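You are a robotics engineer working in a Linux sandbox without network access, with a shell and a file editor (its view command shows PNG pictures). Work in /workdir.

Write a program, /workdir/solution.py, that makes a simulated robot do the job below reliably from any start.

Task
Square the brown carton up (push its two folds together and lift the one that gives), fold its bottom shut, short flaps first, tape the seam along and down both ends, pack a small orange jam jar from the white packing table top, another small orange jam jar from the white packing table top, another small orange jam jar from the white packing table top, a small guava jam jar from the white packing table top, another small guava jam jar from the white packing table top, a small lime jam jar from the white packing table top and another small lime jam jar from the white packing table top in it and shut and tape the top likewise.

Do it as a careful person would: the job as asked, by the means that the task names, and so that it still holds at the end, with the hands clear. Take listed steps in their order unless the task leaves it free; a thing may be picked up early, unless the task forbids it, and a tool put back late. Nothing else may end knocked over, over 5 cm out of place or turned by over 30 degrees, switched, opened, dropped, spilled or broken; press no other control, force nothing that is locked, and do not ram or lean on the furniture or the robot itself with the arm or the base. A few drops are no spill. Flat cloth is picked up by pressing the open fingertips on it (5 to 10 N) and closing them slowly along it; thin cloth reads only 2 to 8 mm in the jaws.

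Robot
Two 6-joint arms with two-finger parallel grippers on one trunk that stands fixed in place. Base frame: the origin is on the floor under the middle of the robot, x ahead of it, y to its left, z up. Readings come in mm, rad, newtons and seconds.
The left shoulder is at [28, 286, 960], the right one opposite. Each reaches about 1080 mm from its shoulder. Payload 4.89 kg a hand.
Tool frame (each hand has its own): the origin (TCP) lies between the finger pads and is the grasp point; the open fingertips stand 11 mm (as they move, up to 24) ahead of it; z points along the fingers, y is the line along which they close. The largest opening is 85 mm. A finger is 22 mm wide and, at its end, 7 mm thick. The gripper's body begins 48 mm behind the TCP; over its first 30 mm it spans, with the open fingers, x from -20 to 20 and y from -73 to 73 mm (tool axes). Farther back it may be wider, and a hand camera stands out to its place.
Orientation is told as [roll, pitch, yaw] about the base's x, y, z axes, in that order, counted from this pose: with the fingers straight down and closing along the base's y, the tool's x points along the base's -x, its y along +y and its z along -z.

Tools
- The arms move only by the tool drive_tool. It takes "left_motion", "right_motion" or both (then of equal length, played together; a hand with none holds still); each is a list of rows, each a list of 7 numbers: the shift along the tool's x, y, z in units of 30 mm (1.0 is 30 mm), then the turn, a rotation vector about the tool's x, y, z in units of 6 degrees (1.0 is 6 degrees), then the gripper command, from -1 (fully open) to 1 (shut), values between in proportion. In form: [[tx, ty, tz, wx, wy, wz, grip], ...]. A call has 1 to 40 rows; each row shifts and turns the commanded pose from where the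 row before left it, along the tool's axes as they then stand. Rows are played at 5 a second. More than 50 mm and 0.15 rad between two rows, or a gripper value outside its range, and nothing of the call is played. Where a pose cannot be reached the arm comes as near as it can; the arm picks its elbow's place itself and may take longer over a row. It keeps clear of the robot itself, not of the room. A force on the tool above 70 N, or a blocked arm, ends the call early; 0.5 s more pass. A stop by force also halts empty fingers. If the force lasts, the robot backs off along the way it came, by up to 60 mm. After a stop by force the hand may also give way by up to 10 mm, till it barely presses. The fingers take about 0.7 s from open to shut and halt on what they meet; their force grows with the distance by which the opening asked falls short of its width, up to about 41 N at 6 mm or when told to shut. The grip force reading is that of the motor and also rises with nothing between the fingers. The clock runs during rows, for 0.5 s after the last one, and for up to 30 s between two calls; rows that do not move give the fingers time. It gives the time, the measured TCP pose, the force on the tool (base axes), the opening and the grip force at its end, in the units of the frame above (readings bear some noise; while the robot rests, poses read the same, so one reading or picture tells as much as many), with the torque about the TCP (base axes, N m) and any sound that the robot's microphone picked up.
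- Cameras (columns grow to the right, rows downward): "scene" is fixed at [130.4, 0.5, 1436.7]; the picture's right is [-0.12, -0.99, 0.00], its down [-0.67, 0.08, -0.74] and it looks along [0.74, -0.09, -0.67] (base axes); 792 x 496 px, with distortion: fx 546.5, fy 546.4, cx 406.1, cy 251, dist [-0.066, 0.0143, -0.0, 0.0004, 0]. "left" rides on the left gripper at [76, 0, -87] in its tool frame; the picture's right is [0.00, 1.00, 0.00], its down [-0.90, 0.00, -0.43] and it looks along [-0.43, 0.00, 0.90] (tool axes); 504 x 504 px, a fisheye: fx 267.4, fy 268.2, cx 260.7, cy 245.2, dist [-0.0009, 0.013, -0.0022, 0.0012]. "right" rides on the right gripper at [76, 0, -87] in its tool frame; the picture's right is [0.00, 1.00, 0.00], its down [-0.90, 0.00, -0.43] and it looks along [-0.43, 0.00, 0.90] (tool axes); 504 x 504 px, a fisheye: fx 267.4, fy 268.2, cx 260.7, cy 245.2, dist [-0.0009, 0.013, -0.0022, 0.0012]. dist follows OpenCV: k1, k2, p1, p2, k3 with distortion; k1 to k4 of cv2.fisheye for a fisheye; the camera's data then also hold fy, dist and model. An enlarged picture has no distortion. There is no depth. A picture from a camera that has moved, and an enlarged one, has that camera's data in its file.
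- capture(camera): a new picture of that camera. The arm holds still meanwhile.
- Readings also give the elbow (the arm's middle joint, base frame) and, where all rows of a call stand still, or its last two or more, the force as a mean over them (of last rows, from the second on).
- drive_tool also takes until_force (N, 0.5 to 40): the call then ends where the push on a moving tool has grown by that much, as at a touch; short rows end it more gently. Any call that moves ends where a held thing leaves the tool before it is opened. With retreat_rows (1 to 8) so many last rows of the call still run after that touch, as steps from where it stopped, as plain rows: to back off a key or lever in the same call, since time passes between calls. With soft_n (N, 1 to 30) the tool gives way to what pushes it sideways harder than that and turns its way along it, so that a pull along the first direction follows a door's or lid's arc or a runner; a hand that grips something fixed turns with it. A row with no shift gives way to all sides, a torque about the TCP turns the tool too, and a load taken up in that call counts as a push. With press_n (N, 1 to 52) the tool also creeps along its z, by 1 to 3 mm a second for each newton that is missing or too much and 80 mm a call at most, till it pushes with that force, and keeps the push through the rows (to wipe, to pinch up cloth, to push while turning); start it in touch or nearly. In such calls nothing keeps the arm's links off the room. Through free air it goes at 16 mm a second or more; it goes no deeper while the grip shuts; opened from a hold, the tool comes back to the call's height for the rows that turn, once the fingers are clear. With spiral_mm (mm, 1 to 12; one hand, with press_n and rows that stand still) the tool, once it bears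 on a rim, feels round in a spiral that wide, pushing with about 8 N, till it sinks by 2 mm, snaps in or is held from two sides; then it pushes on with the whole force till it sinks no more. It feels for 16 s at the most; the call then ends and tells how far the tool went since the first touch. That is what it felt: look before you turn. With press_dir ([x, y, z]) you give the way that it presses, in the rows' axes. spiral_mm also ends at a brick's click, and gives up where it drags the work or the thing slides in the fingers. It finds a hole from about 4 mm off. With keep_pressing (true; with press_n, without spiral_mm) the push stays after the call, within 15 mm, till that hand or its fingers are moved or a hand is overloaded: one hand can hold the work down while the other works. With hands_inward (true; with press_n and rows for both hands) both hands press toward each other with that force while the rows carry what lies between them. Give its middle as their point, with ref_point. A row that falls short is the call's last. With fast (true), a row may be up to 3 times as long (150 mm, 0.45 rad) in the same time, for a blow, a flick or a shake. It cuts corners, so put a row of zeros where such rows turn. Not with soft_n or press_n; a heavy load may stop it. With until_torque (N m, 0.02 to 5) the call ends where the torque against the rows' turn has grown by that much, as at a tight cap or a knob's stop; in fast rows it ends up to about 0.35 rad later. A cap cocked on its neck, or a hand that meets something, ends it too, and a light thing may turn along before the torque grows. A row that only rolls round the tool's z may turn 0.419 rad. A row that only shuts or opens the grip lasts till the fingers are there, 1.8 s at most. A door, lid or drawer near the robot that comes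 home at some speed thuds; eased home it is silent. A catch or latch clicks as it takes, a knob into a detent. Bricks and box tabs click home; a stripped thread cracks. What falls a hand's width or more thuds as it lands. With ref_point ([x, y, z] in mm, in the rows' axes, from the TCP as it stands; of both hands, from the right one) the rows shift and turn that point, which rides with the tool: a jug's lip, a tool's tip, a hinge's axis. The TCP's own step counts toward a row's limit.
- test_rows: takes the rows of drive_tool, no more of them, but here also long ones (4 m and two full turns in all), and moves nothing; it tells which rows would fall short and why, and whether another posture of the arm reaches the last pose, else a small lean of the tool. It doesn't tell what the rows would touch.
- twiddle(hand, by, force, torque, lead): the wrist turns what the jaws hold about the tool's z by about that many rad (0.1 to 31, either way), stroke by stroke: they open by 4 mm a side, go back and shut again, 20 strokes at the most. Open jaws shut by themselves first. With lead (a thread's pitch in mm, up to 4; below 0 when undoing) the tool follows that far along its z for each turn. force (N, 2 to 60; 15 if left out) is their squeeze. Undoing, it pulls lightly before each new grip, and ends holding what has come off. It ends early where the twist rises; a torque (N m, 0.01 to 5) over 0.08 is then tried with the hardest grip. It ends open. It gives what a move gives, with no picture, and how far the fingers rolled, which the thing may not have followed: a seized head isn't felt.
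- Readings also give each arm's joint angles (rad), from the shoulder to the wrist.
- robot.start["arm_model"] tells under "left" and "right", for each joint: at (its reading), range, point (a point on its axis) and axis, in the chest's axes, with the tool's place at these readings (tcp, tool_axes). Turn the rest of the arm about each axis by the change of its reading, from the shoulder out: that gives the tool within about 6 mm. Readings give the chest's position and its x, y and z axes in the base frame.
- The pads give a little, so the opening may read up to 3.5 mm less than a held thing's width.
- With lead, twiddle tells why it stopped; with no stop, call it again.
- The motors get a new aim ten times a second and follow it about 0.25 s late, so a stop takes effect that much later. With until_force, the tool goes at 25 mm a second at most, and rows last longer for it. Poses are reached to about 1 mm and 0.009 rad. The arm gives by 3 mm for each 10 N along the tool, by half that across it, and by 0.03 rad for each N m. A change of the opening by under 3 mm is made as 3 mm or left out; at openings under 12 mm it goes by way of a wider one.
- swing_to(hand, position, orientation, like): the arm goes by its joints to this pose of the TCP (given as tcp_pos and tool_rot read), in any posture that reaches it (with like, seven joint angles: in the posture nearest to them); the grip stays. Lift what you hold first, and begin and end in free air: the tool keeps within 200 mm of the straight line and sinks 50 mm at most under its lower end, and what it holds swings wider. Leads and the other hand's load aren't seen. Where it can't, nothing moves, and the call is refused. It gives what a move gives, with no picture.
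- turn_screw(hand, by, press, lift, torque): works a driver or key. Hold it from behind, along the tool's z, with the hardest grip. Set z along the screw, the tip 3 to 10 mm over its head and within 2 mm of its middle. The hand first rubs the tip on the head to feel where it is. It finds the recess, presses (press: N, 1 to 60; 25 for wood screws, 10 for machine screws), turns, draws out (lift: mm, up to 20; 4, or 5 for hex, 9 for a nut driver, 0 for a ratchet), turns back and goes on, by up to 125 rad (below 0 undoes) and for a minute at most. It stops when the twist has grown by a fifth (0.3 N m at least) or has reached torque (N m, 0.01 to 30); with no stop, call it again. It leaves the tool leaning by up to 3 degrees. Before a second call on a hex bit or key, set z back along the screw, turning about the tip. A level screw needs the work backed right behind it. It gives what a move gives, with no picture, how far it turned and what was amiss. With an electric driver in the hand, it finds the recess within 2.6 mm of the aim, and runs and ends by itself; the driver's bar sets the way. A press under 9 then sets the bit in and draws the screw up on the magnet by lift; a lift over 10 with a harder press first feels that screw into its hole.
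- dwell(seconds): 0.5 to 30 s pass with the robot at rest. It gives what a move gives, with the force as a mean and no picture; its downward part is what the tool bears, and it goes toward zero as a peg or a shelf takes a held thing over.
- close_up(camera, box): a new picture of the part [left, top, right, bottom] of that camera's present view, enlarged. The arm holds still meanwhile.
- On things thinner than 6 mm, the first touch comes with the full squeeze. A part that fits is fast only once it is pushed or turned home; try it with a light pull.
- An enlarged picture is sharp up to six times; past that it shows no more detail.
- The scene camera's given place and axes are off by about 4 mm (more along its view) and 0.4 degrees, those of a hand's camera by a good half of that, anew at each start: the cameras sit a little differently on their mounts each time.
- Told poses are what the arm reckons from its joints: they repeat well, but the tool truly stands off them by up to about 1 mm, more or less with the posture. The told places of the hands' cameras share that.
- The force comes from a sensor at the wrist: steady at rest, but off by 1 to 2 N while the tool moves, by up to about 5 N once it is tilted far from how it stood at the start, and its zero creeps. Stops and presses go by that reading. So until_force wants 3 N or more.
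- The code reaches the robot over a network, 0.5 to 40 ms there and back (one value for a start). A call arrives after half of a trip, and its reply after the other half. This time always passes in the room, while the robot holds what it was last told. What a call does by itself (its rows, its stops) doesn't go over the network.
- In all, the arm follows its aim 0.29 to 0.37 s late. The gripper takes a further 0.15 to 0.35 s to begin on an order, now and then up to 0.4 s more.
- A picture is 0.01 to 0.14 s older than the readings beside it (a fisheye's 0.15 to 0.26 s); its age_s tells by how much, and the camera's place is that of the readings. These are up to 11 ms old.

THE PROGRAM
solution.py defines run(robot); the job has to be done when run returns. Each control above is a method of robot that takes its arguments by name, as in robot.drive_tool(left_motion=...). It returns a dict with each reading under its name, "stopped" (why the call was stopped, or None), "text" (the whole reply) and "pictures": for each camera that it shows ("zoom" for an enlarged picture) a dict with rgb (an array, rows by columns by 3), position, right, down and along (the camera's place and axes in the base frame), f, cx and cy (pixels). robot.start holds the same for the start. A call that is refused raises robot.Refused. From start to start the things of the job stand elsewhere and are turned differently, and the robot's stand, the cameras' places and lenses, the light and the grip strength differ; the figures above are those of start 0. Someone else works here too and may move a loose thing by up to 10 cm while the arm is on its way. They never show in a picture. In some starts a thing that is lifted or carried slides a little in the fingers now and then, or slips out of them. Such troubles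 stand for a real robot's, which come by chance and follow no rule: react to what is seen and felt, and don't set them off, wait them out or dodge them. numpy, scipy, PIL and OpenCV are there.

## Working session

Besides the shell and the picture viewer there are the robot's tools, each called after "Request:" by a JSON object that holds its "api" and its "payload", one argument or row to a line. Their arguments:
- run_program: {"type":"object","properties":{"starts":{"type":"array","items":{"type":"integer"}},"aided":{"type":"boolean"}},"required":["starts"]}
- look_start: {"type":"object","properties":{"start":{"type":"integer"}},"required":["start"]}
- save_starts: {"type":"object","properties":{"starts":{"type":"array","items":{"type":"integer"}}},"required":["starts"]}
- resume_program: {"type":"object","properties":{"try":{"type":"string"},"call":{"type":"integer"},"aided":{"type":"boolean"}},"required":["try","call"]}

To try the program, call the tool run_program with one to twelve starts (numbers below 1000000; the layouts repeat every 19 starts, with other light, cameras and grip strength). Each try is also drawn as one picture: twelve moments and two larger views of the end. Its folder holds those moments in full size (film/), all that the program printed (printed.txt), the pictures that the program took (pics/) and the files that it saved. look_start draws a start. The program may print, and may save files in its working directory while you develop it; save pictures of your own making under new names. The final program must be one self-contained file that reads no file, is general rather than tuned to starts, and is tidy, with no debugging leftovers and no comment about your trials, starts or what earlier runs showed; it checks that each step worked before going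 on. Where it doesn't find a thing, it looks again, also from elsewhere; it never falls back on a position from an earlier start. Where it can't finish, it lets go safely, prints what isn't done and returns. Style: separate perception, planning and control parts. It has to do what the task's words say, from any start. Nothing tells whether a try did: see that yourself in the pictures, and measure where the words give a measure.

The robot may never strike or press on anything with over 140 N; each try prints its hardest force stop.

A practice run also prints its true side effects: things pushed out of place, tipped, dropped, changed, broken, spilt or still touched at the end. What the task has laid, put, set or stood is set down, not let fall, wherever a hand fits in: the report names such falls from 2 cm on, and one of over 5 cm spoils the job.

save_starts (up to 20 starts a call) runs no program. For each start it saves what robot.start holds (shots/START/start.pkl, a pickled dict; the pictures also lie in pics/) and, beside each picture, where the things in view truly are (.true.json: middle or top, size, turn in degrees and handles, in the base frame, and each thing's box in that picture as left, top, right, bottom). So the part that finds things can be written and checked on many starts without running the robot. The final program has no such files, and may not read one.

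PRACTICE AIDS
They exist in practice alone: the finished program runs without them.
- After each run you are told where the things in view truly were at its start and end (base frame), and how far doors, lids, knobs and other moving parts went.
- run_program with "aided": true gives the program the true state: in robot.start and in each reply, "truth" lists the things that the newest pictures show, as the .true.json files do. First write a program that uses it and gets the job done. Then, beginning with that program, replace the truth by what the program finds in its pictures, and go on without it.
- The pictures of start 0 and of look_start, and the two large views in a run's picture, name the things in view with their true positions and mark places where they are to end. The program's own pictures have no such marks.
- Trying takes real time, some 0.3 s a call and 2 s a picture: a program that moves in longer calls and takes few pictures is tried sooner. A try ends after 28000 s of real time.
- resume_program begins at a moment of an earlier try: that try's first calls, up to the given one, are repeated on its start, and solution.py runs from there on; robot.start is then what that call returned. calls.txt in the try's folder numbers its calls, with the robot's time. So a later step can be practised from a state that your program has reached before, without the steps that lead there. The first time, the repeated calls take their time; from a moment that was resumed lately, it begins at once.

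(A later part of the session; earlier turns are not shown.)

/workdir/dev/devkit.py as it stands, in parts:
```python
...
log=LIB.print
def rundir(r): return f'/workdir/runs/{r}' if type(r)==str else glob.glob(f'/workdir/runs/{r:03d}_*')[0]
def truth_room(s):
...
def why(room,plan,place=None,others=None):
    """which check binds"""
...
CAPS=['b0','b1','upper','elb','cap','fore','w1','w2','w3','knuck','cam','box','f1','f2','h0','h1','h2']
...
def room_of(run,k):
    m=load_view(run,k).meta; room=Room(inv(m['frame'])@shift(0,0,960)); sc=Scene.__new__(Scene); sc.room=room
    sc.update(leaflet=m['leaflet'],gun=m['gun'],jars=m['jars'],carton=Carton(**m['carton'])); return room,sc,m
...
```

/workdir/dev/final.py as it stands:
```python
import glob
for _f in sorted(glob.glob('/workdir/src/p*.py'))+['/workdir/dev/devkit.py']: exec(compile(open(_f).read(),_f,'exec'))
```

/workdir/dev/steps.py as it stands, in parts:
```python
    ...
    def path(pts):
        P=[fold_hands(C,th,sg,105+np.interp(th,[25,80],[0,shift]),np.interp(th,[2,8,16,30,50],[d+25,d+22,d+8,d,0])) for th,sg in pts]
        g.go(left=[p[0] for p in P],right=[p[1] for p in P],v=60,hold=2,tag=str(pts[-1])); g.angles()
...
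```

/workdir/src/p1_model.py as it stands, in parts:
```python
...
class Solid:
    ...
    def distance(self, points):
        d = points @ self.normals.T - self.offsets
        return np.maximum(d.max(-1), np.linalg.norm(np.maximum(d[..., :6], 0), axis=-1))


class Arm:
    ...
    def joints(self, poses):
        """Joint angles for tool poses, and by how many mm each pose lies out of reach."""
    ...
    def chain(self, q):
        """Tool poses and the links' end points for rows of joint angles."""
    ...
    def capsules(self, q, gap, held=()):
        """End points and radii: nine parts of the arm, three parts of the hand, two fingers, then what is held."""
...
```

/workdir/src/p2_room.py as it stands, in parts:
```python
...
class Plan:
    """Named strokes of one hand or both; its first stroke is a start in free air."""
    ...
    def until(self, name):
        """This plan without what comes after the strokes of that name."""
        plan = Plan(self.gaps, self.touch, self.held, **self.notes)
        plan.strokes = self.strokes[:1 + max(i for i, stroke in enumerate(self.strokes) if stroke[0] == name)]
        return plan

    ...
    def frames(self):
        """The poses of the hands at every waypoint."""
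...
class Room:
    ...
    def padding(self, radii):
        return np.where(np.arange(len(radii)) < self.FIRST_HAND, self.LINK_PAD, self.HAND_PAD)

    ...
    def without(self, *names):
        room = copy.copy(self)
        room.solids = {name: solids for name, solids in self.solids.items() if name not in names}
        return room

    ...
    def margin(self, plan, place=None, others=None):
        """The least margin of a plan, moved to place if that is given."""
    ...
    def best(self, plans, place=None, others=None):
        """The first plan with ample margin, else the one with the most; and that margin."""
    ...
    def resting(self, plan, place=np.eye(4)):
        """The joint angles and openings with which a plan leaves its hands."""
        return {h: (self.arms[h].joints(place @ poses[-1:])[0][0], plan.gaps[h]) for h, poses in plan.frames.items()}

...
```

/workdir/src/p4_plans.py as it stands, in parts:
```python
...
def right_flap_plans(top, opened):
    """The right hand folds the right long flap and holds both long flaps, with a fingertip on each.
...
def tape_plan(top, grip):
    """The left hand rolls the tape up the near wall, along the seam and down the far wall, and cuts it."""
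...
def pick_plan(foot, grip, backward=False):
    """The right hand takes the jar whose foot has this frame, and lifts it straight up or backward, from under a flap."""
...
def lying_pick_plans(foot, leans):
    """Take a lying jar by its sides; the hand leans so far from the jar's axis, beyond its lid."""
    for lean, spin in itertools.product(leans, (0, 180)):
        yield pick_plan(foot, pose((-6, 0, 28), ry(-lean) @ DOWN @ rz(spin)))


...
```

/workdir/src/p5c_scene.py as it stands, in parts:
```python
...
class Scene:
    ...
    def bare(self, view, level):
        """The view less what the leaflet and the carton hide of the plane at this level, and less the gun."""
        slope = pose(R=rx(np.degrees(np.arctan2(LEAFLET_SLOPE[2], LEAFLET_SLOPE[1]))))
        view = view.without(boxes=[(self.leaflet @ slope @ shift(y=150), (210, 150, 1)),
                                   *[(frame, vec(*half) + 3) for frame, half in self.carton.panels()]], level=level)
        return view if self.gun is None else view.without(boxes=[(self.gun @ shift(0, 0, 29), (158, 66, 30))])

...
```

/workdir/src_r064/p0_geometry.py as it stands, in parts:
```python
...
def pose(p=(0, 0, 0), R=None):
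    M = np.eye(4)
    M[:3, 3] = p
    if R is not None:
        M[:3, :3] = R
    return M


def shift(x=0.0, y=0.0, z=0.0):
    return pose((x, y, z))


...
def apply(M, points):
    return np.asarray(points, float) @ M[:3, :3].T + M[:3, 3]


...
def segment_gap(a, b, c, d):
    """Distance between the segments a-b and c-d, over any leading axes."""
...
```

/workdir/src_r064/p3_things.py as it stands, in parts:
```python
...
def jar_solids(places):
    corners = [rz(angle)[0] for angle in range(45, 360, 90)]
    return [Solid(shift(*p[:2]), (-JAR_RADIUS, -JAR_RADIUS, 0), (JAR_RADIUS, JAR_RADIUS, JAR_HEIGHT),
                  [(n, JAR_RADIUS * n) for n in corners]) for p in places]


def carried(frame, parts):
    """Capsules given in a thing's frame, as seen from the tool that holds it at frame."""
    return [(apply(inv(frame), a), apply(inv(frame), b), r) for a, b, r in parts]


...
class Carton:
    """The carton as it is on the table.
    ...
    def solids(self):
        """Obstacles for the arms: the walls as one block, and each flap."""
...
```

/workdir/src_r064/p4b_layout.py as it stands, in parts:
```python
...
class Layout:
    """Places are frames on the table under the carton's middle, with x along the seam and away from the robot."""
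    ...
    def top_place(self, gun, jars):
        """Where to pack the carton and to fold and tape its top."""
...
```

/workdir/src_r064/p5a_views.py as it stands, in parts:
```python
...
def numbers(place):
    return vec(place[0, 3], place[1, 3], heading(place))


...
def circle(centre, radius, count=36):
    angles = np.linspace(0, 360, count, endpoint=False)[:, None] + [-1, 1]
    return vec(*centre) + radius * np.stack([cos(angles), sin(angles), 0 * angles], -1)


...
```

View /workdir/view/m.png

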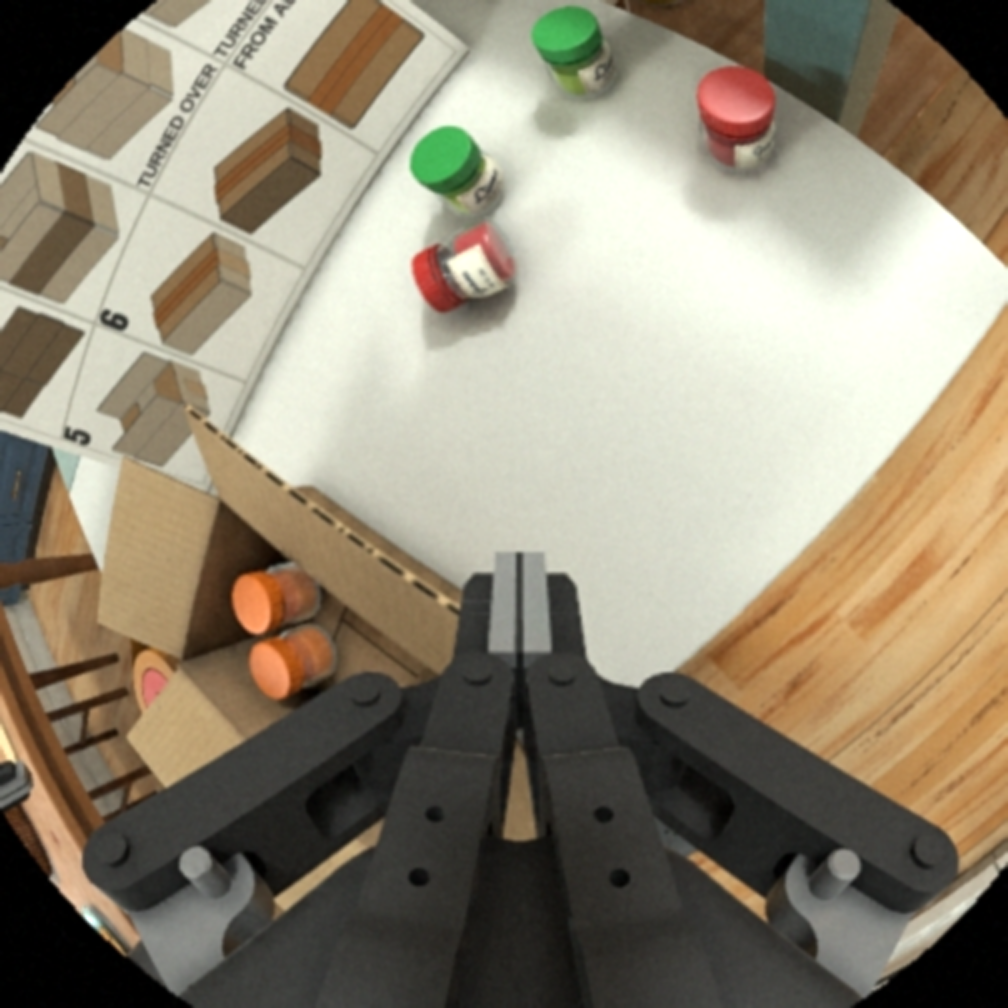

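```bash
cd /workdir && cat src/p3_things.py && sed -n 1,60p src/p5c_scene.py
```

```text
# ----------------------------------------------------------------------------
# The shapes of the things
# ----------------------------------------------------------------------------

LONG, WIDE, CARD = 210.0, 140.0, 3.5
FLAP_END = 114.0                      # from the middle of the walls to the edge of a straight flap
HINGE = 39.0                          # from the middle of the walls to a short flap's hinge
LID = HINGE + 5.75                    # from the middle of the walls to the outside of the shut long flaps
FLAPS = {'near': (0, 106.75, 0, 72.0), 'far': (180, 106.75, 0, 72.0),       # heading, distance, height, length
         'right': (90, 71.75, 4, 71.0), 'left': (-90, 71.75, 4, 71.0)}
JAR_RADIUS, JAR_HEIGHT = 21.5, 52.0
JAR_LYING = pose((-JAR_HEIGHT / 2, 0, JAR_RADIUS), ry(90))
JAR_ORDER = ['orange'] * 3 + ['guava'] * 2 + ['lime'] * 2
JAR_SLOTS = [(76, 0, 90), (-76, 0, 90), (44, 40, 0), (-44, 40, 0), (0, 0, 0),     # x, y, the jaws' closing line
             (44, -40, 0), (-44, -40, 0)]
TABLE_SIZE, TABLE_BOARD = (760.0, 600.0), 22.0
LEAFLET_SLOPE = unit((0, 136, 264))

GUN_GRIP = pose((-45, -17.8, 33), ry(-35) @ DOWN @ rz(180))       # aslant, so that more of the pads lies on the handle
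GUN_ROLLER, ROLLER_RADIUS = vec(141.5, -50.4, 29), 12.0
GUN_HUB = vec(36.3, 9.4, 50.7)        # the middle of the roll's face
GUN_PARTS = [((-140, -18, 29), (-30, -18, 29), 18), ((36, 11, 29), (36, 11, 29), 55), ((90, -30, 29), (135, -45, 29), 26)]


def hinge(top, flap):
    """A flap's hinge frame (x inward, z up); top lies between the upper short hinges, x along the seam."""
    angle, distance, height, _ = FLAPS[flap]
    return top @ pose((0, 0, height), rz(angle)) @ shift(-distance)


def outline(low, high):
    """Points along the twelve edges of a box."""
    grid = np.array(list(itertools.product(*[np.linspace(a, b, int((b - a) / 22) + 2) for a, b in zip(low, high)])))
    return grid[(np.isclose(grid, low) | np.isclose(grid, high)).sum(1) >= 2]


OUTSIDE = vec(LONG / 2 + CARD, WIDE / 2 + CARD)
FLAT_OUTLINE = outline((-LONG / 2, -FLAP_END, 0), (LONG / 2 + WIDE, FLAP_END, 12))
TUBE_OUTLINE = outline((-OUTSIDE[0] - 6, -FLAP_END, -OUTSIDE[1]), (OUTSIDE[0] + 6, FLAP_END, OUTSIDE[1]))
BOX_OUTLINE = outline((*-OUTSIDE, -FLAP_END), (*OUTSIDE, LID))
GUN_OUTLINE = np.vstack([[GUN_HUB + 52 * rz(angle)[0] for angle in range(0, 360, 20)],
                         outline((-152, -28, 14), (-30, -8, 44)), outline((95, -62, 5), (153, -25, 52))])


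def unknown_solids():
    """All that may stand on or beside a table, before anything has been found."""
    return [Solid(np.eye(4), (200, -2000, -700), (2000, 2000, 275))]


def table_solids():
    return [Solid(np.eye(4), (-20, -10, -80), (TABLE_SIZE[0] + 20, TABLE_SIZE[1], 0))]


def surroundings():
    """Space past the table's back and its far corner, where furniture may stand."""
    return [Solid(np.eye(4), (TABLE_SIZE[0] + 15, 110, -700), (2000, 2000, 170)),
            Solid(np.eye(4), (TABLE_SIZE[0] + 55, 150, -700), (2000, 2000, 255)),
            Solid(np.eye(4), (-1000, TABLE_SIZE[1] - 20, -700), (2000, 2000, 275))]


def leaflet_solids(foot):
    """The standing leaflet; foot lies in the middle of its front edge."""
    return [Solid(foot, (-216, -5, 0), (216, 200, 268), [(np.cross((1, 0, 0), LEAFLET_SLOPE), vec(0, -5, 0))])]


def gun_solids(gun):
    return [Solid(gun, (-155, -30, 0), (-15, -5, 48)), Solid(gun, (-16, -42, 0), (90, 64, 58)),
            Solid(gun, (90, -64, 0), (155, -10, 58))]


def jar_solids(places):
    corners = [rz(angle)[0] for angle in range(45, 360, 90)]
    return [Solid(shift(*p[:2]), (-JAR_RADIUS, -JAR_RADIUS, 0), (JAR_RADIUS, JAR_RADIUS, JAR_HEIGHT),
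                  [(n, JAR_RADIUS * n) for n in corners]) for p in places]


def carried(frame, parts):
    """Capsules given in a thing's frame, as seen from the tool that holds it at frame."""
    return [(apply(inv(frame), a), apply(inv(frame), b), r) for a, b, r in parts]


SHUT, STRAIGHT = (90.0,) * 4, (0.0,) * 4
SPRUNG = (87.0, 87.0, 50.0, 50.0)     # about how folded flaps come to rest without tape


@dataclasses.dataclass(frozen=True, eq=False)
class Carton:
    """The carton as it is on the table.

    It lies on a long wall, with place under that wall, while pitch is None; else place lies under its middle and
    it is tipped by pitch. The angles of the flaps at its two ends are in the order of FLAPS."""

    place: np.ndarray
    pitch: float = 0.0
    corner: float = 90.0
    upper: tuple = STRAIGHT
    lower: tuple = STRAIGHT

    def but(self, **changes):
        return dataclasses.replace(self, **changes)

    @property
    def middle(self):
        """The frame of its middle: x along the long walls, z toward the upper end."""
        if self.pitch is None:
            return self.place @ pose((WIDE / 2 * cos(self.corner), 0, CARD + WIDE / 2 * sin(self.corner)), rx(90))
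        height = OUTSIDE[0] if self.pitch else LID if self.lower == SHUT else FLAP_END
        return self.place @ pose((0, 0, height), ry(self.pitch))

    @property
    def lying(self):
        """The frame of its middle, with y toward the lower end."""
        return self.middle @ turn(rx(-90))

    @property
    def top(self):
        return self.middle @ shift(z=HINGE)

    def panels(self):
        """The four walls and eight flaps, as frames and half sizes."""
        across, middle = WIDE / 2 * vec(cos(self.corner), sin(self.corner), 0), self.middle
        sides = [((-LONG / 2, 0, 0), self.corner - 90), ((LONG / 2, 0, 0), self.corner + 90), (-across, 90), (across, -90)]
        boxes = []
        for (at, angle), width, (_, _, height, length), upper, lower in zip(
                sides, (WIDE, WIDE, LONG, LONG), FLAPS.values(), self.upper, self.lower):
            wall = middle @ pose(at, rz(angle)) @ shift(-CARD / 2)
            boxes.append((wall, (CARD / 2, width / 2, HINGE + height)))
            for end, fold in ((1, upper), (-1, lower)):
                flap = wall @ pose((0, 0, end * (HINGE + height)), ry(end * fold)) @ shift(z=end * length / 2)
                boxes.append((flap, (CARD / 2, width / 2 - CARD * (width == WIDE), length / 2)))
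        return boxes

    def solids(self):
        """Obstacles for the arms: the walls as one block, and each flap."""
        panels = self.panels()
        low, high = ((-LONG / 2, -FLAP_END, 0), (LONG / 2 + WIDE, FLAP_END, 14))
        if self.corner < 10:
            return [Solid(self.place, low, high)]
        slant = WIDE / 2 * abs(cos(self.corner))
        half = vec(OUTSIDE[0] + slant, WIDE / 2 * sin(self.corner) + CARD, LID) + 2
        return [Solid(self.middle, -half, half)] + [Solid(frame, -vec(*size) - 4, vec(*size) + 4)
                                                    for i, (frame, size) in enumerate(panels) if i % 3]


# ----------------------------------------------------------------------------
# Perception: what is known of the things on the table
# ----------------------------------------------------------------------------

def distinct(jars):
    """These jars, less each that stands where an earlier one does."""
    kept = []
    for jar in jars:
        if all(np.linalg.norm(jar[1] - place) > 1.8 * LID_RADIUS for _, place in kept):
            kept.append(jar)
    return kept


class Scene:
    """Takes pictures, keeps the things' places, and with them the room's obstacles."""

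    def __init__(self, hands, room):
        self.hands, self.room = hands, room
        self.whites = {camera: white_tint(picture) for camera, picture in hands.robot.start['pictures'].items()}
        self.mounts = dict.fromkeys(self.whites, np.eye(4))
        self.leaflet = self.gun = self.carton = None
        self.jars = []

    def view(self, camera):
        """A camera's new picture, with the robot left out."""
        picture = self.hands.call('capture', camera=camera)['pictures'][camera]
        view = View(camera, picture, self.hands.frame, self.whites[camera]).changed(mount=self.mounts[camera])
        view = view.without(boxes=[(self.room.chest @ BEAM_AT, BEAM_HALF + 3)])
        for h, arm in self.room.arms.items():
            ends, radii = arm.capsules(arm.joints([self.hands.pose(h)])[0], self.hands.gap(h))
            parts = [9, 12, 13] if h == camera else slice(None)
            view = view.without(zip(ends[0, parts], radii[parts] + (4 if h == camera else 8)))
        return view

    def reframe(self, frame, views=()):
        """Make frame, given in the present work frame, the work frame."""
        self.hands.frame = self.hands.frame @ frame
        self.room.place_robot(self.hands.chest())
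        for view in views:
            view.pose = inv(frame) @ view.pose

    def start_afresh(self):
        """Know nothing: the work frame is the base's, at about the height of a table."""
        self.reframe(inv(self.hands.frame))
        self.reframe(shift(z=self.hands.chest()[2, 3] - 220))
        self.mounts = dict.fromkeys(self.whites, np.eye(4))
        self.room.solids = {'unknown': unknown_solids()}

    def update(self, **things):
        self.__dict__.update(things)
        self.room.solids = {'table': table_solids(), 'around': surroundings(), 'leaflet': leaflet_solids(self.leaflet),
                            'carton': self.carton.solids(), 'gun': [] if self.gun is None else gun_solids(self.gun),
                            'jars': jar_solids([place for _, place in self.jars])}

    def find_table(self, views):
        """Make the table's frame the work frame; tells whether it was found."""
        frame, sure = find_table(views)
        if sure >= SURE:
```

```bash
cd /workdir && cat src/p6_control.py && grep -n "def find_loose_jar" -A48 src/p5b_find.py
```

```text
# ----------------------------------------------------------------------------
# Control: rows for the two arms
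# ----------------------------------------------------------------------------

class Stopped(Trouble):
    """A motion ended before its last row."""


class Dropped(Trouble):
    """A held thing has left the hand."""


class Hands:
    """Drives both arms; poses are given in the work frame."""

    RATE, LONGEST, WIDEST, MOST_ROWS = 5.0, 48.0, 0.145, 40

    def __init__(self, robot):
        self.robot, self.reply, self.frame = robot, robot.start, np.eye(4)
        self.command = {h: self.measured(h) for h in HANDS}
        self.opening = dict.fromkeys(HANDS, 85.0)
        self.held, self.lost, self.heard = {}, {}, ''          # the shape of what a hand holds; where it lost a thing

    def measured(self, hand):
        turned = Rotation.from_euler('xyz', self.reply[hand + '_tool_rot']).as_matrix()
        return pose(self.reply[hand + '_tcp_pos'], turned @ DOWN)

    def pose(self, hand):
        return inv(self.frame) @ self.measured(hand)

    def aim(self, hand):
        return inv(self.frame) @ self.command[hand]

    def force(self, hand):
        return self.frame[:3, :3].T @ self.reply[hand + '_contact_force']

    def gap(self, hand):
        return self.reply[hand + '_finger_gap']

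    def chest(self):
        return inv(self.frame) @ pose(self.reply['chest position'], np.transpose(self.reply['chest axes']))

    def call(self, control, **arguments):
        try:
            reply = getattr(self.robot, control)(**arguments)
        except self.robot.Refused as refusal:
            raise Stopped(f'a call was refused ({refusal})') from refusal
        if 'left_tcp_pos' in reply:
            self.reply = reply
        self.heard += ' '.join(line for line in reply['text'].splitlines() if line.startswith('heard'))
        return reply

    def settle(self, hands):
        """In free air a hand stands where it was sent; if not, the account of its aim is set right."""
        for h in hands:
            if np.linalg.norm((self.measured(h) - self.command[h]) * (100, 100, 100, 1)) > 2.5:
                self.command[h] = self.measured(h)

    def grip(self, gaps, rows=1):
        self.opening.update(gaps)
        self.call('drive_tool', **{h + '_motion': [self.row(h, np.eye(4))] * rows for h in gaps})

    def take(self, hand, widths, parts=()):
        """Shut the fingers; tells whether they hold something between these widths."""
        self.grip({hand: 0}, 2)
        if widths[0] < self.gap(hand) < widths[1]:
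            self.held[hand] = parts
        return hand in self.held

    def release(self, hand, gap):
        self.held.pop(hand, None)
        self.grip({hand: gap}, 2)

    def drop(self, hand):
        del self.held[hand]
        self.lost[hand] = self.pose(hand)[:3, 3]
        raise Dropped(f'the {hand} hand has lost what it held')

    def row(self, hand, step):
        grip = float(np.clip(1 - 2 * self.opening[hand] / 85, -1, 1))
        return [*map(float, step[:3, 3] / 30), *map(float, np.degrees(rotvec(step[:3, :3])) / 6), grip]

    def length(self, a, b, speed, spin):
        """How many rows the step from pose a to pose b takes."""
        return max(np.linalg.norm(a[:3, 3] - b[:3, 3]) / min(speed / self.RATE, self.LONGEST),
                   np.linalg.norm(rotvec(a[:3, :3].T @ b[:3, :3])) / min(np.radians(spin) / self.RATE, self.WIDEST))

    def move(self, paths, speed=150.0, spin=40.0, rest=0, guard=None, **options):
        """Go through the waypoints, all hands in step; tells whether a touch that was asked for ended it.

        With guard, nothing is to be touched: a push of so many newtons stops the hands."""
        if guard and self.move(paths, speed, spin, rest, until_force=guard):
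            raise Stopped('a hand has met something')
        if guard:
            return False
        paths = {h: np.reshape(p, (-1, 4, 4)) for h, p in paths.items()}
        rows = {h: [self.aim(h)] for h in paths}
        for i in range(max(map(len, paths.values()))):
            steps = {h: (rows[h][-1], p[min(i, len(p) - 1)]) for h, p in paths.items()}
            count = max(1, int(np.ceil(max(self.length(a, b, speed, spin) for a, b in steps.values()) - 1e-6)))
            for h, (a, b) in steps.items():
                rows[h] += [blend(a, b, (j + 1) / count) for j in range(count)]
        return self.drive({h: r + [r[-1]] * rest for h, r in rows.items()}, **options)

    def follow(self, paths, speed=240.0, spin=42.0):
        """Run along finely sampled paths in as few rows as the pace allows."""
        count = len(next(iter(paths.values())))
        at = np.cumsum([0] + [1e-6 + max(self.length(p[i], p[i + 1], speed, spin) for p in paths.values())
                              for i in range(count - 1)])
        marks = np.interp(np.linspace(0, at[-1], int(at[-1] / 0.97) + 2)[1:], at, np.arange(count))
        index = np.minimum(marks.astype(int), count - 2)
        self.move({h: [blend(p[i], p[i + 1], m - i) for i, m in zip(index, marks)] for h, p in paths.items()}, speed, spin, 2)

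    def drive(self, poses, **options):
        count = len(next(iter(poses.values()))) - 1
        for first in range(0, count, self.MOST_ROWS):
            last = min(first + self.MOST_ROWS, count)
            rows = {h + '_motion': [self.row(h, inv(p[i]) @ p[i + 1]) for i in range(first, last)] for h, p in poses.items()}
            reply = self.call('drive_tool', **rows, **options)
            stopped = reply['stopped'] or 'a pose was out of reach' * ('out of reach' in reply['text'])
            touched = 'until_force' in options and 'as was asked' in stopped
            if stopped:
                self.command = {h: self.measured(h) for h in HANDS}
            for h, p in poses.items():
                if touched or not stopped:
                    self.command[h] = self.frame @ (self.nearest(p[first:last + 1], self.pose(h)) if touched else p[last])
            for h in self.held:
                if self.gap(h) < 1 or f'({h} hand): the held thing left' in stopped:
                    self.drop(h)
            if touched:
                return True
            if 'the held thing left' in stopped:
                done = first + int(re.search(r'row (\d+)', stopped)[1])
                return self.move({h: p[done:] for h, p in poses.items()}, 240, 42, **options)
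            if stopped:
                raise Stopped(stopped)
        return False

    @staticmethod
    def nearest(poses, reached):
        """The pose on a path that lies nearest to the one reached."""
        line = [blend(a, b, s) for a, b in zip(poses, poses[1:]) for s in np.linspace(0, 1, 11)]
        return min(line, key=lambda M: np.linalg.norm((M - reached) * (60, 60, 60, 1)))

    def reaches(self, plan):
        """Whether the robot itself finds the plan's poses in reach from here."""
        count = len(next(iter(plan.frames.values())))
        index = np.unique(np.linspace(0, count - 1, self.MOST_ROWS).round().astype(int))
        rows = {h + '_motion': [self.row(h, inv(a) @ b) for a, b in zip([self.aim(h), *p[index]], p[index])]
                for h, p in plan.frames.items()}
        return 'fall short' not in self.call('test_rows', **rows)['text']

    def play(self, plan, *names):
        """Play a plan's strokes of these names, or all after its start."""
        touched = False
        for name, paths, pace in plan.strokes[1:]:
            if name in names or not names:
                touched = self.move(paths, **pace)
        return touched
272:def find_loose_jar(view, near, reach):
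273-    """The frame of the foot of the one jar that shows on the bare table, standing or lying; and how sure that is."""
274-    pixels = view.project(grid(*[np.arange(a - reach, a + reach, 3) for a in near[:2]], JAR_RADIUS))
275-    pixels = pixels[view.kind(pixels) != HIDDEN]
276-    rays = view.rays(pixels)
277-    spots, below = (view.place + rays * (z - view.place[2]) / rays[:, 2:] for z in (JAR_RADIUS, 0))
278-    depth = np.linalg.norm(view.tints_at(pixels), axis=1) * ((below[:, :2] > 6) & (below[:, :2] < vec(*TABLE_SIZE) - 6)).all(1)
279-    vivid = spots[depth > 0.3]
280-    if len(vivid) < 40:
281-        return None, 0.0
282-    vivid = vivid[::len(vivid) // 600 + 1]
283-    centre = vivid[(np.linalg.norm(vivid - vivid[:, None], axis=-1) < 30).sum(1).argmax()]
284-    close, found = np.linalg.norm(spots - centre, axis=1) < 65, []
285-    for rest in (np.eye(4), JAR_LYING):
286-        def score(places):
287-            return jar_score(np.array([placed(x) for x in places]) @ rest, view.place, rays[close], depth[close])
288-
289-        x = search(score, vec(*centre[:2], 0), (35, 35, 180), 1500)
290-        found.append((placed(x) @ rest, score(x[None])[0]))
291-    return max(found, key=lambda f: f[1])
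292-
293-
294-def tape_contrast(views, top):
295-    """How much the seam stands out from the card beside it, along the top and down both ends; nan where none shows it.
296-
297-    What is much darker than the card is not tape, but a gap between the flaps."""
298-    spots = [(x, LID - HINGE, UP) for x in range(-96, 97, 12)]
299-    spots += [(end * OUTSIDE[0], z, vec(end, 0, 0)) for end in (-1, 1) for z in (-12, -22, -32)]
300-    contrast = np.full(len(spots), np.nan)
301-    for view, (i, (x, z, normal)) in itertools.product(views, enumerate(spots)):
302-        points = apply(top, grid(x, (-44, -36, -14, -8, 8, 14, 36, 44), z))
303-        pixels = view.project(points)
304-        if unit(view.place - points[3]) @ top[:3, :3] @ normal > 0.2 and (view.kind(pixels) != HIDDEN).all():
305-            shades = np.log(view.colours(pixels) + 4).reshape(4, 2, 3).mean(1)
306-            steps = shades[[1, 2]] - shades[[0, 3]]
307-            contrast[i] = np.fmax(contrast[i], np.linalg.norm(steps, axis=1).min() * (steps[:, 0].min() > -0.3))
308-    return contrast
309-
310-
311-def shows_tape(views, top):
312-    """Whether the pictures show tape along the seam and on the ends, as far as these are in view."""
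313-    along, near, far = np.split(tape_contrast(views, top), (17, 20))
314-    return np.isfinite(along).sum() > 8 and (along < 0.25).sum() < 2 and (near < 0.1).sum() < 2 and (far < 0.1).sum() < 2
```

```bash
cd /workdir && export OMP_NUM_THREADS=1 OPENBLAS_NUM_THREADS=1 && cat > dev/t_ly3.py <<'E'
import sys; sys.path.insert(0,'/workdir/dev')
from final import *
P=builtins.print
def endwise(foot):
    for lean, spin in itertools.product((0, 25, -25, 45, -45), (90, -90)):
        p=pick_plan(foot, pose((0, 0, JAR_HEIGHT / 2), rz(lean) @ ry(-90) @ DOWN @ rz(spin)) @ shift(z=-6)); p.gaps={'right':72}; yield p
rng=np.random.default_rng(0); tot=[]
for s in map(int,sys.argv[1:]):
    F,room,gun,flat,jars=truth_room(s); L=Layout(room); place,m=L.top_place(gun,[p for _,p in jars])
    c=Carton(place,upper=(-SPREAD_REST,)*4,lower=SHUT); room.solids['carton']=c.solids()
    order=sorted(jars,key=lambda j:(JAR_ORDER.index(j[0]),np.linalg.norm(j[1]-room.arms['right'].place)))
    R=[]
    while len(R)<60:
        k=rng.integers(7); rest=[p for _,p in order[k+1:]]; room.solids['jars']=jar_solids(rest)
        mid=order[k][1]+rz(rng.uniform(0,360))[0]*rng.uniform(10,50); a=rng.uniform(0,360)
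        S=list(itertools.chain(*room.without('table').solids.values()))
        def free(mid):
            pts=apply(pose(mid,rz(a))@JAR_LYING,np.vstack([circle(z*UP,JAR_RADIUS,12)[:,0] for z in (0,26,52)]))
            return min(x.distance(pts).min() for x in S)>0 and 20<mid[0]<740 and mid[1]>20
        if not free(mid): continue
        for _ in range(rng.integers(0,25)):
            n=mid+3*rz(a)[:,1]
            if not free(n): break
            mid=n
        foot=pose(mid,rz(a))@JAR_LYING
        side=list(lying_pick_plans(foot,RIGHTING+RELAYING)); end=list(endwise(foot)); bare=room.without('jars')
        R.append([room.best(side)[1],room.best(side+end)[1],bare.best(side)[1],bare.best(side+end)[1]])
    R=np.array(R); tot.append(R); P(s,'fail share now/endwise/cleared/both',(R<-6).mean(0).round(2).tolist(),flush=True)
R=np.vstack(tot); P('all',(R<-6).mean(0).round(3).tolist(),(R<-2).mean(0).round(3).tolist())
E
timeout 500 python dev/t_ly3.py 12 0 1 2 3 4 13 16 > /tmp/a.txt 2>&1 & timeout 500 python dev/t_ly3.py 5 6 7 9 10 11 8 18 > /tmp/b.txt 2>&1; wait; cat /tmp/a.txt /tmp/b.txt
```

```text
12 fail share now/endwise/cleared/both [0.22, 0.07, 0.18, 0.05]
0 fail share now/endwise/cleared/both [0.48, 0.28, 0.4, 0.22]
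1 fail share now/endwise/cleared/both [0.23, 0.08, 0.08, 0.03]
2 fail share now/endwise/cleared/both [0.22, 0.08, 0.1, 0.05]
3 fail share now/endwise/cleared/both [0.38, 0.2, 0.22, 0.13]
4 fail share now/endwise/cleared/both [0.35, 0.13, 0.2, 0.12]
13 fail share now/endwise/cleared/both [0.15, 0.03, 0.0, 0.0]
16 fail share now/endwise/cleared/both [0.17, 0.03, 0.05, 0.0]
all [0.275, 0.115, 0.154, 0.075] [0.315, 0.169, 0.173, 0.102]
5 fail share now/endwise/cleared/both [0.32, 0.13, 0.22, 0.12]
6 fail share now/endwise/cleared/both [0.38, 0.17, 0.25, 0.1]
7 fail share now/endwise/cleared/both [0.3, 0.15, 0.23, 0.07]
9 fail share now/endwise/cleared/both [0.22, 0.03, 0.1, 0.0]
10 fail share now/endwise/cleared/both [0.22, 0.02, 0.05, 0.0]
11 fail share now/endwise/cleared/both [0.38, 0.08, 0.18, 0.05]
8 fail share now/endwise/cleared/both [0.18, 0.1, 0.02, 0.0]
18 fail share now/endwise/cleared/both [0.17, 0.02, 0.05, 0.0]
all [0.271, 0.088, 0.138, 0.042] [0.312, 0.119, 0.154, 0.058]
```

```bash
cd /workdir && export OMP_NUM_THREADS=1 OPENBLAS_NUM_THREADS=1 && python - <<'E'
s=open('dev/t_ly3.py').read()
s=s.replace('''def endwise(foot):
    for lean, spin in itertools.product((0, 25, -25, 45, -45), (90, -90)):
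        p=pick_plan(foot, pose((0, 0, JAR_HEIGHT / 2), rz(lean) @ ry(-90) @ DOWN @ rz(spin)) @ shift(z=-6)); p.gaps={'right':72}; yield p''','''def endwise(foot,leans=(0,25,-25,45,-45),back=False):
    for lean, spin in itertools.product(leans, (90, -90)):
        p=pick_plan(foot, pose((0, 0, JAR_HEIGHT / 2), rz(lean) @ ry(-90) @ DOWN @ rz(spin)) @ shift(z=-6),back); p.gaps={'right':72}; yield p
def sides(foot,leans,back):
    for lean, spin in itertools.product(leans, (0, 180)):
        yield pick_plan(foot, pose((-6, 0, 28), ry(-lean) @ DOWN @ rz(spin)),back)''')
s=s.replace('''R.append([room.best(side)[1],room.best(side+end)[1],bare.best(side)[1],bare.best(side+end)[1]])''','''more=list(endwise(foot,(12,-12,35,-35,55,-55,65,-65)))+list(sides(foot,(145,),False)); back=list(endwise(foot,(35,-35,45,-45,55,-55,65,-65),True))+list(sides(foot,(45,35,55,130,145),True))
        R.append([room.best(side+end)[1],room.best(side+end+more)[1],room.best(side+end+more+back)[1],bare.best(side+end+more+back)[1]])
        if R[-1][2]<-6 and 'v' in os.environ.get('V',''): p=room.best(side+end+more+back)[0]; P('   ',mid[:2].round(),round(a),why(room,p),round(R[-1][3]))''')
open('dev/t_ly3.py','w').write(s)
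E
V=v timeout 500 python dev/t_ly3.py 12 0 1 3 13 > /tmp/a.txt 2>&1 & timeout 500 python dev/t_ly3.py 5 6 7 4 11 8 > /tmp/b.txt 2>&1; wait; cat /tmp/a.txt /tmp/b.txt
```

```text
    [739. 305.] 334 r around -17 -17
    [628. 323.] 328 r jars -10 -3
    [740. 156.] 228 r around -9 -9
    [714. 324.] 347 r around -6 -6
12 fail share now/endwise/cleared/both [0.07, 0.07, 0.07, 0.05]
    [739. 129.] 276 r jars -14 15
    [736. 297.] 297 r carton -52 -42
    [737. 180.] 256 r carton -22 -21
    [737. 219.] 293 r jars -12 5
    [557. 325.] 46 r carton -40 -40
    [638. 182.] 311 r jars -8 15
    [738. 250.] 296 r lim3 -19 -19
    [717. 283.] 357 r around -17 -17
    [636. 308.] 211 r reach -27 -27
    [739. 283.] 280 r around -43 -21
    [564. 278.] 40 r jars -17 13
    [729. 316.] 316 r reach -29 -29
    [600. 324.] 42 r carton -47 -47
    [655. 250.] 303 r jars -11 0
    [733. 220.] 185 r reach -20 -20
    [608. 327.] 336 r carton -38 -38
0 fail share now/endwise/cleared/both [0.28, 0.28, 0.27, 0.18]
    [695. 328.] 47 r leaflet -10 -10
    [739. 296.] 320 r around -12 -12
    [619. 194.] 354 r jars -9 15
    [654. 237.] 259 r jars -7 15
    [636. 193.] 305 r jars -12 15
1 fail share now/endwise/cleared/both [0.08, 0.08, 0.08, 0.03]
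    [625. 322.] 276 r jars -17 15
    [610. 314.] 228 r around -42 -23
    [673. 307.] 208 r lim3 -19 -19
    [621. 335.] 275 r jars -17 15
    [713. 337.] 327 r table -16 -16
    [717. 271.] 188 r reach -25 -25
    [672. 260.] 38 r jars -15 -2
    [593. 320.] 59 r reach -27 -27
    [656. 259.] 25 r jars -17 12
    [527. 341.] 49 r reach -22 -22
3 fail share now/endwise/cleared/both [0.17, 0.17, 0.17, 0.1]
    [739. 140.] 313 r jars -10 -9
    [632.  98.] 312 r jars -13 15
    [649. 233.] 299 r jars -17 15
    [614.  84.] 194 r jars -8 15
    [641.  86.] 303 r jars -12 15
13 fail share now/endwise/cleared/both [0.1, 0.08, 0.08, 0.02]
all [0.14, 0.137, 0.133, 0.077] [0.193, 0.19, 0.187, 0.1]
5 fail share now/endwise/cleared/both [0.13, 0.13, 0.13, 0.12]
6 fail share now/endwise/cleared/both [0.17, 0.17, 0.17, 0.1]
7 fail share now/endwise/cleared/both [0.15, 0.15, 0.15, 0.07]
4 fail share now/endwise/cleared/both [0.12, 0.1, 0.08, 0.08]
11 fail share now/endwise/cleared/both [0.05, 0.05, 0.05, 0.0]
8 fail share now/endwise/cleared/both [0.1, 0.08, 0.08, 0.0]
all [0.119, 0.114, 0.111, 0.061] [0.156, 0.15, 0.147, 0.089]
```

```bash
cd /workdir && export OMP_NUM_THREADS=1 OPENBLAS_NUM_THREADS=1 && cat > dev/t_lean2.py <<'E'
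import sys; sys.path.insert(0,'/workdir/dev')
import final
from final import *
P=builtins.print
def state(run,pattern):
    ks=[int(m) for m in re.findall(r'gun v(\d+) True',open(rundir(run)+'/log.txt').read())]
    return ks
for run,k in (('067_start18',96),('067_start18',None),('067_start13',None),('067_start13',-2),('067_start16',None),('067_start16',-2),('067_start88',None)):
    ks=state(run,''); k=ks[0] if k is None else ks[k] if k<0 else k
    room,sc,m=room_of(run,k); top=sc.carton.top; room=room.without('gun'); P(run,k,numbers(sc.carton.place))
    tape=tape_plan(top,GUN_GRIP)
    for lean in (36,40,45,50,54,58,62,66):
        final.HOLDER_LEAN=lean
        hold=next(right_flap_plans(top,52*(sc.carton.lower==SHUT))).until('hold'); q=room.resting(hold)['right'][0]
        A=room.arms; Pp=tape.until('join').frames['left']; a,ra=A['left'].capsules(A['left'].joints(Pp)[0],22,tape.held['left']); b,rb=A['right'].capsules(q[None],50)
        d=segment_gap(a[:,:,None,0],a[:,:,None,1],b[:,None,:,0],b[:,None,:,1])-(ra+room.padding(ra))[:,None]-rb-room.padding(rb)
        out=[]
        for name,rows in (('start',[0]),('back',[1]),('wall',list(range(2,len(d))))):
            e=d[rows]; j=np.unravel_index(e.argmin(),e.shape); out.append(f'{name} {e.min():.0f} {CAPS[j[1]]}/{CAPS[j[2]]}')
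        P('   ',lean,why(room,hold),'|',*out,'| m',round(room.margin(tape.until('near'),others={'right':(q,53)})),round(room.margin(tape.until('join'),others={'right':(q,53)})))
E
python dev/t_lean2.py
```

```text
067_start18 96 [274.7 209.5 132.3]
    36 r leaflet 11 | start -4 h0/cap back -16 h0/cap wall -58 h0/cap | m -11 -46
    40 r leaflet 11 | start 4 h0/cap back -14 h0/cap wall -47 h0/cap | m -9 -35
    45 r leaflet 11 | start -1 knuck/upper back -12 w3/upper wall -33 h0/cap | m -2 -21
    50 r leaflet 11 | start -8 knuck/upper back -16 w3/upper wall -19 h0/cap | m -4 -7
    54 r leaflet 11 | start -14 knuck/upper back -19 w3/upper wall -6 h0/cap | m -7 -7
    58 r leaflet 11 | start -20 knuck/upper back -22 w3/upper wall -5 w3/upper | m -10 -10
    62 r leaflet 11 | start -25 knuck/upper back -25 w3/upper wall -7 w3/upper | m -13 -13
    66 r leaflet 11 | start -30 knuck/upper back -28 w3/upper wall -10 w3/upper | m -18 -18
067_start18 29 [275.8 206.2 113.1]
    36 r leaflet 98 | start 13 h1/cap back -18 h0/cap wall -27 h0/cap | m -10 -15
    40 r leaflet 98 | start 14 h1/cap back -14 f1/cap wall -19 h0/cap | m -4 -7
    45 r leaflet 98 | start 18 h1/cap back -7 f1/cap wall -10 h0/cap | m 4 2
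    50 r leaflet 98 | start 20 h1/upper back 1 f1/cap wall -4 h1/cap | m 13 8
    54 r leaflet 98 | start 15 h1/upper back -0 knuck/upper wall -0 h1/cap | m 12 12
    58 r q5 84 | start 10 h1/upper back -5 knuck/upper wall -0 h1/b1 | m 7 7
    62 r q5 70 | start 6 h1/upper back -10 knuck/upper wall -4 h1/b1 | m 2 2
    66 r q5 57 | start 3 h1/upper back -14 knuck/upper wall -7 h1/b1 | m -2 -2
067_start13 29 [290.3 257.3 121.7]
    36 r leaflet 68 | start -4 h0/cap back -17 h0/cap wall -57 h0/cap | m -12 -45
    40 r leaflet 68 | start 5 h0/cap back -15 h0/cap wall -46 h0/cap | m -10 -34
    45 r leaflet 68 | start 17 h0/cap back -9 h0/cap wall -32 h0/cap | m -3 -20
    50 r leaflet 68 | start 15 knuck/upper back 1 h0/cap wall -18 h0/cap | m 8 -6
    54 r leaflet 68 | start 8 knuck/upper back 0 w3/upper wall -6 h0/cap | m 12 6
    58 r leaflet 68 | start 1 knuck/upper back -4 w3/upper wall 5 h2/knuck | m 8 8
    62 r leaflet 68 | start -7 knuck/upper back -8 w3/upper wall 6 h2/knuck | m 4 4
    66 r leaflet 68 | start -13 knuck/upper back -13 w3/upper wall 3 w3/upper | m -1 -1
067_start13 97 [280.1 243.7 121.8]
    36 r leaflet 25 | start -3 h0/cap back -18 h0/cap wall -55 h0/cap | m -13 -43
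    40 r leaflet 25 | start 5 h0/cap back -16 h0/cap wall -45 h0/cap | m -10 -33
    45 r leaflet 25 | start 5 knuck/upper back -10 h0/cap wall -32 h0/cap | m -3 -20
    50 r leaflet 25 | start -2 knuck/upper back -7 w3/upper wall -18 h0/cap | m 5 -6
    54 r leaflet 25 | start -8 knuck/upper back -10 w3/upper wall -6 h0/cap | m 2 2
    58 r leaflet 25 | start -13 knuck/upper back -13 w3/upper wall 5 w3/upper | m -1 -1
    62 r leaflet 25 | start -18 knuck/upper back -16 w3/upper wall 2 w3/upper | m -6 -6
    66 r leaflet 25 | start -22 knuck/upper back -19 w3/upper wall -0 w3/upper | m -10 -10
067_start16 29 [291.2 195.  111. ]
    36 r leaflet 93 | start 13 h1/cap back -18 h0/cap wall -27 h0/cap | m -9 -15
    40 r leaflet 93 | start 15 h1/cap back -13 f1/cap wall -18 h0/cap | m -3 -6
    45 r leaflet 93 | start 18 h1/cap back -6 f1/cap wall -8 h0/cap | m 5 4
    50 r leaflet 93 | start 23 h1/cap back 2 f1/cap wall -4 h1/cap | m 14 8
    54 r leaflet 93 | start 28 h1/cap back 5 h1/cap wall -0 h1/cap | m 17 12
    58 r q5 83 | start 33 h1/cap back 8 h1/cap wall 4 h1/cap | m 20 16
    62 r q5 68 | start 33 h1/upper back 10 knuck/upper wall 6 h2/knuck | m 22 21
    66 r q5 54 | start 29 h1/upper back 5 knuck/upper wall 8 h2/knuck | m 17 17
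067_start16 98 [278.9 194.2 132.1]
    36 r leaflet 6 | start -4 h0/cap back -16 h0/cap wall -59 h0/cap | m -11 -47
    40 r leaflet 6 | start 4 h0/cap back -14 h0/cap wall -47 h0/cap | m -9 -35
    45 r leaflet 6 | start 17 h0/cap back -8 h0/cap wall -33 h0/cap | m -2 -21
    50 r leaflet 6 | start 15 knuck/upper back -2 w3/upper wall -18 h0/cap | m 8 -6
    54 r leaflet 6 | start 9 knuck/upper back -5 w3/upper wall -6 h0/cap | m 7 6
    58 r leaflet 6 | start 3 knuck/upper back -8 w3/upper wall 5 h2/knuck | m 4 4
    62 r leaflet 6 | start -3 knuck/upper back -11 w3/upper wall 6 h2/knuck | m 1 1
    66 r leaflet 6 | start -9 knuck/upper back -13 w3/upper wall 6 w3/upper | m -1 -1
067_start88 29 [355.5 141.1 106.7]
    36 r reach -3 | start -4 h0/cap back -18 h0/cap wall -55 h0/cap | m -13 -43
    40 r reach -3 | start 5 h0/cap back -16 h0/cap wall -44 h0/cap | m -11 -32
    45 r reach -3 | start 18 h0/cap back -11 h0/cap wall -30 h0/cap | m -4 -18
    50 r reach -3 | start 31 h0/cap back -2 h0/cap wall -16 h0/cap | m 6 -4
    54 r reach -3 | start 37 h1/cap back 7 h0/cap wall -4 h0/cap | m 16 8
    58 r reach -3 | start 45 h1/cap back 17 f1/cap wall 5 h2/knuck | m 26 20
    62 r reach -3 | start 53 h1/cap back 28 f1/cap wall 6 h2/knuck | m 38 28
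    66 r reach -3 | start 47 knuck/elb back 32 w3/elb wall 8 h2/knuck | m 44 35
```

```bash
cd /workdir && export OMP_NUM_THREADS=1 OPENBLAS_NUM_THREADS=1 && cat > dev/t_lean3.py <<'E'
import sys; sys.path.insert(0,'/workdir/dev')
import final
from final import *
P=builtins.print
def state(run): return [int(m) for m in re.findall(r'gun v(\d+) True',open(rundir(run)+'/log.txt').read())]
cases=[]
for run,k in (('067_start18',96),('067_start18',None),('067_start13',None),('067_start13',-2),('067_start16',None),('067_start16',-2),('067_start88',None)):
    ks=state(run); k=ks[0] if k is None else ks[k] if k<0 else k
    room,sc,m=room_of(run,k); top=sc.carton.top; room=room.without('gun'); room.solids['carton']=sc.carton.but(upper=SHUT).solids()
    hold=next(right_flap_plans(top,52*(sc.carton.lower==SHUT))).until('hold'); cases.append((room,top,room.resting(hold)))
for off in [(15,45,75),(-8,0,55),(-8,0,35),(-8,0,20),(-8,0,10),(0,0,20),(0,0,0),(-8,40,20),(-8,70,20),(-8,70,50),(-8,100,50),(-8,100,20),(-20,70,20),(15,70,75),(15,100,75),(40,45,75),(60,45,75),(60,70,70),(40,70,70),(0,100,20),(0,120,40)]:
    out=[]
    for room,top,on in cases:
        near=[p for n,p,_ in tape_plan(top,GUN_GRIP).strokes if n=='near'][0]['left'][0]; M=pose(top[:3,:3]@off)@near
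        a=Plan({'left':22},('carton','hand'),{'left':carried(GUN_GRIP,GUN_PARTS)}).add('start',{'left':M}); b=Plan({'left':22},(),a.held).add('start',{'left':M})
        out.append(f'{room.margin(a,others=on):4.0f}/{room.margin(b,others=on):3.0f}')
    P(f'{str(off):16}',*out)
E
python dev/t_lean3.py
```

```text
(15, 45, 75)       -2/-14   27/  3   20/  3    4/ -8   40/  3   21/  4   49/  3
(-8, 0, 55)        -7/-19   12/ -0   12/  0    2/-10   17/  3    7/ -5   19/  4
(-8, 0, 35)        -4/-16   13/ -2   14/ -1    6/ -6   23/ -1   11/ -2   19/ -1
(-8, 0, 20)        -1/-13   11/ -2   16/ -1    8/ -4   23/ -1   14/ -2   19/ -1
(-8, 0, 10)         0/-12   10/ -2   17/ -1   10/ -2   23/ -1   16/ -2   19/ -1
(0, 0, 20)          6/-10   18/-10   18/ -9   16/-10   21/ -9   19/-10   16/ -9
(0, 0, 0)          10/-10   16/-10   18/ -9   17/-10   21/ -9   19/-10   16/ -9
(-8, 40, 20)       -2/-14   -3/-15   13/ -1    2/-10   31/ -1   19/ -2   56/ -1
(-8, 70, 20)      -16/-28   -5/-17   -1/-13   -9/-21   27/ -1   10/ -2   78/ -1
(-8, 70, 50)      -24/-36    4/ -8   -6/-18  -16/-28   33/  1   -0/-12   66/  2
(-8, 100, 50)     -24/-36    9/ -3  -10/-22  -13/-25   35/  9   -7/-19   72/  9
(-8, 100, 20)     -19/-31    0/-12   -6/-18   -9/-21   28/  7    2/-10   82/  7
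(-20, 70, 20)     -27/-39  -17/-29  -12/-24  -20/-32   15/  3    0/-12   68/ 11
(15, 70, 75)       -8/-20   28/  3   12/ -0    1/-11   53/  3   13/  1   70/  3
(15, 100, 75)      -5/-17   35/ 10   10/ -2    5/ -7   57/ 10   10/ -2   72/ 11
(40, 45, 75)       21/  1   38/  1   42/  1   27/  1   38/  1   42/  1   43/  1
(60, 45, 75)       39/  1   39/  1   45/  1   45/  1   40/  1   46/  1   41/  1
(60, 70, 70)       37/ -4   64/ -4   56/ -4   46/ -4   65/ -4   56/ -4   65/ -4
(40, 70, 70)       17/ -4   53/ -4   37/ -4   26/ -4   63/ -4   37/ -4   67/ -4
(0, 100, 20)      -12/-24    8/ -4    2/-10   -1/-13   36/  1    9/ -3   83/  1
(0, 120, 40)       -9/-21   19/  7    3/ -9   -1/-13   43/ 17    5/ -7   82/ 17
```

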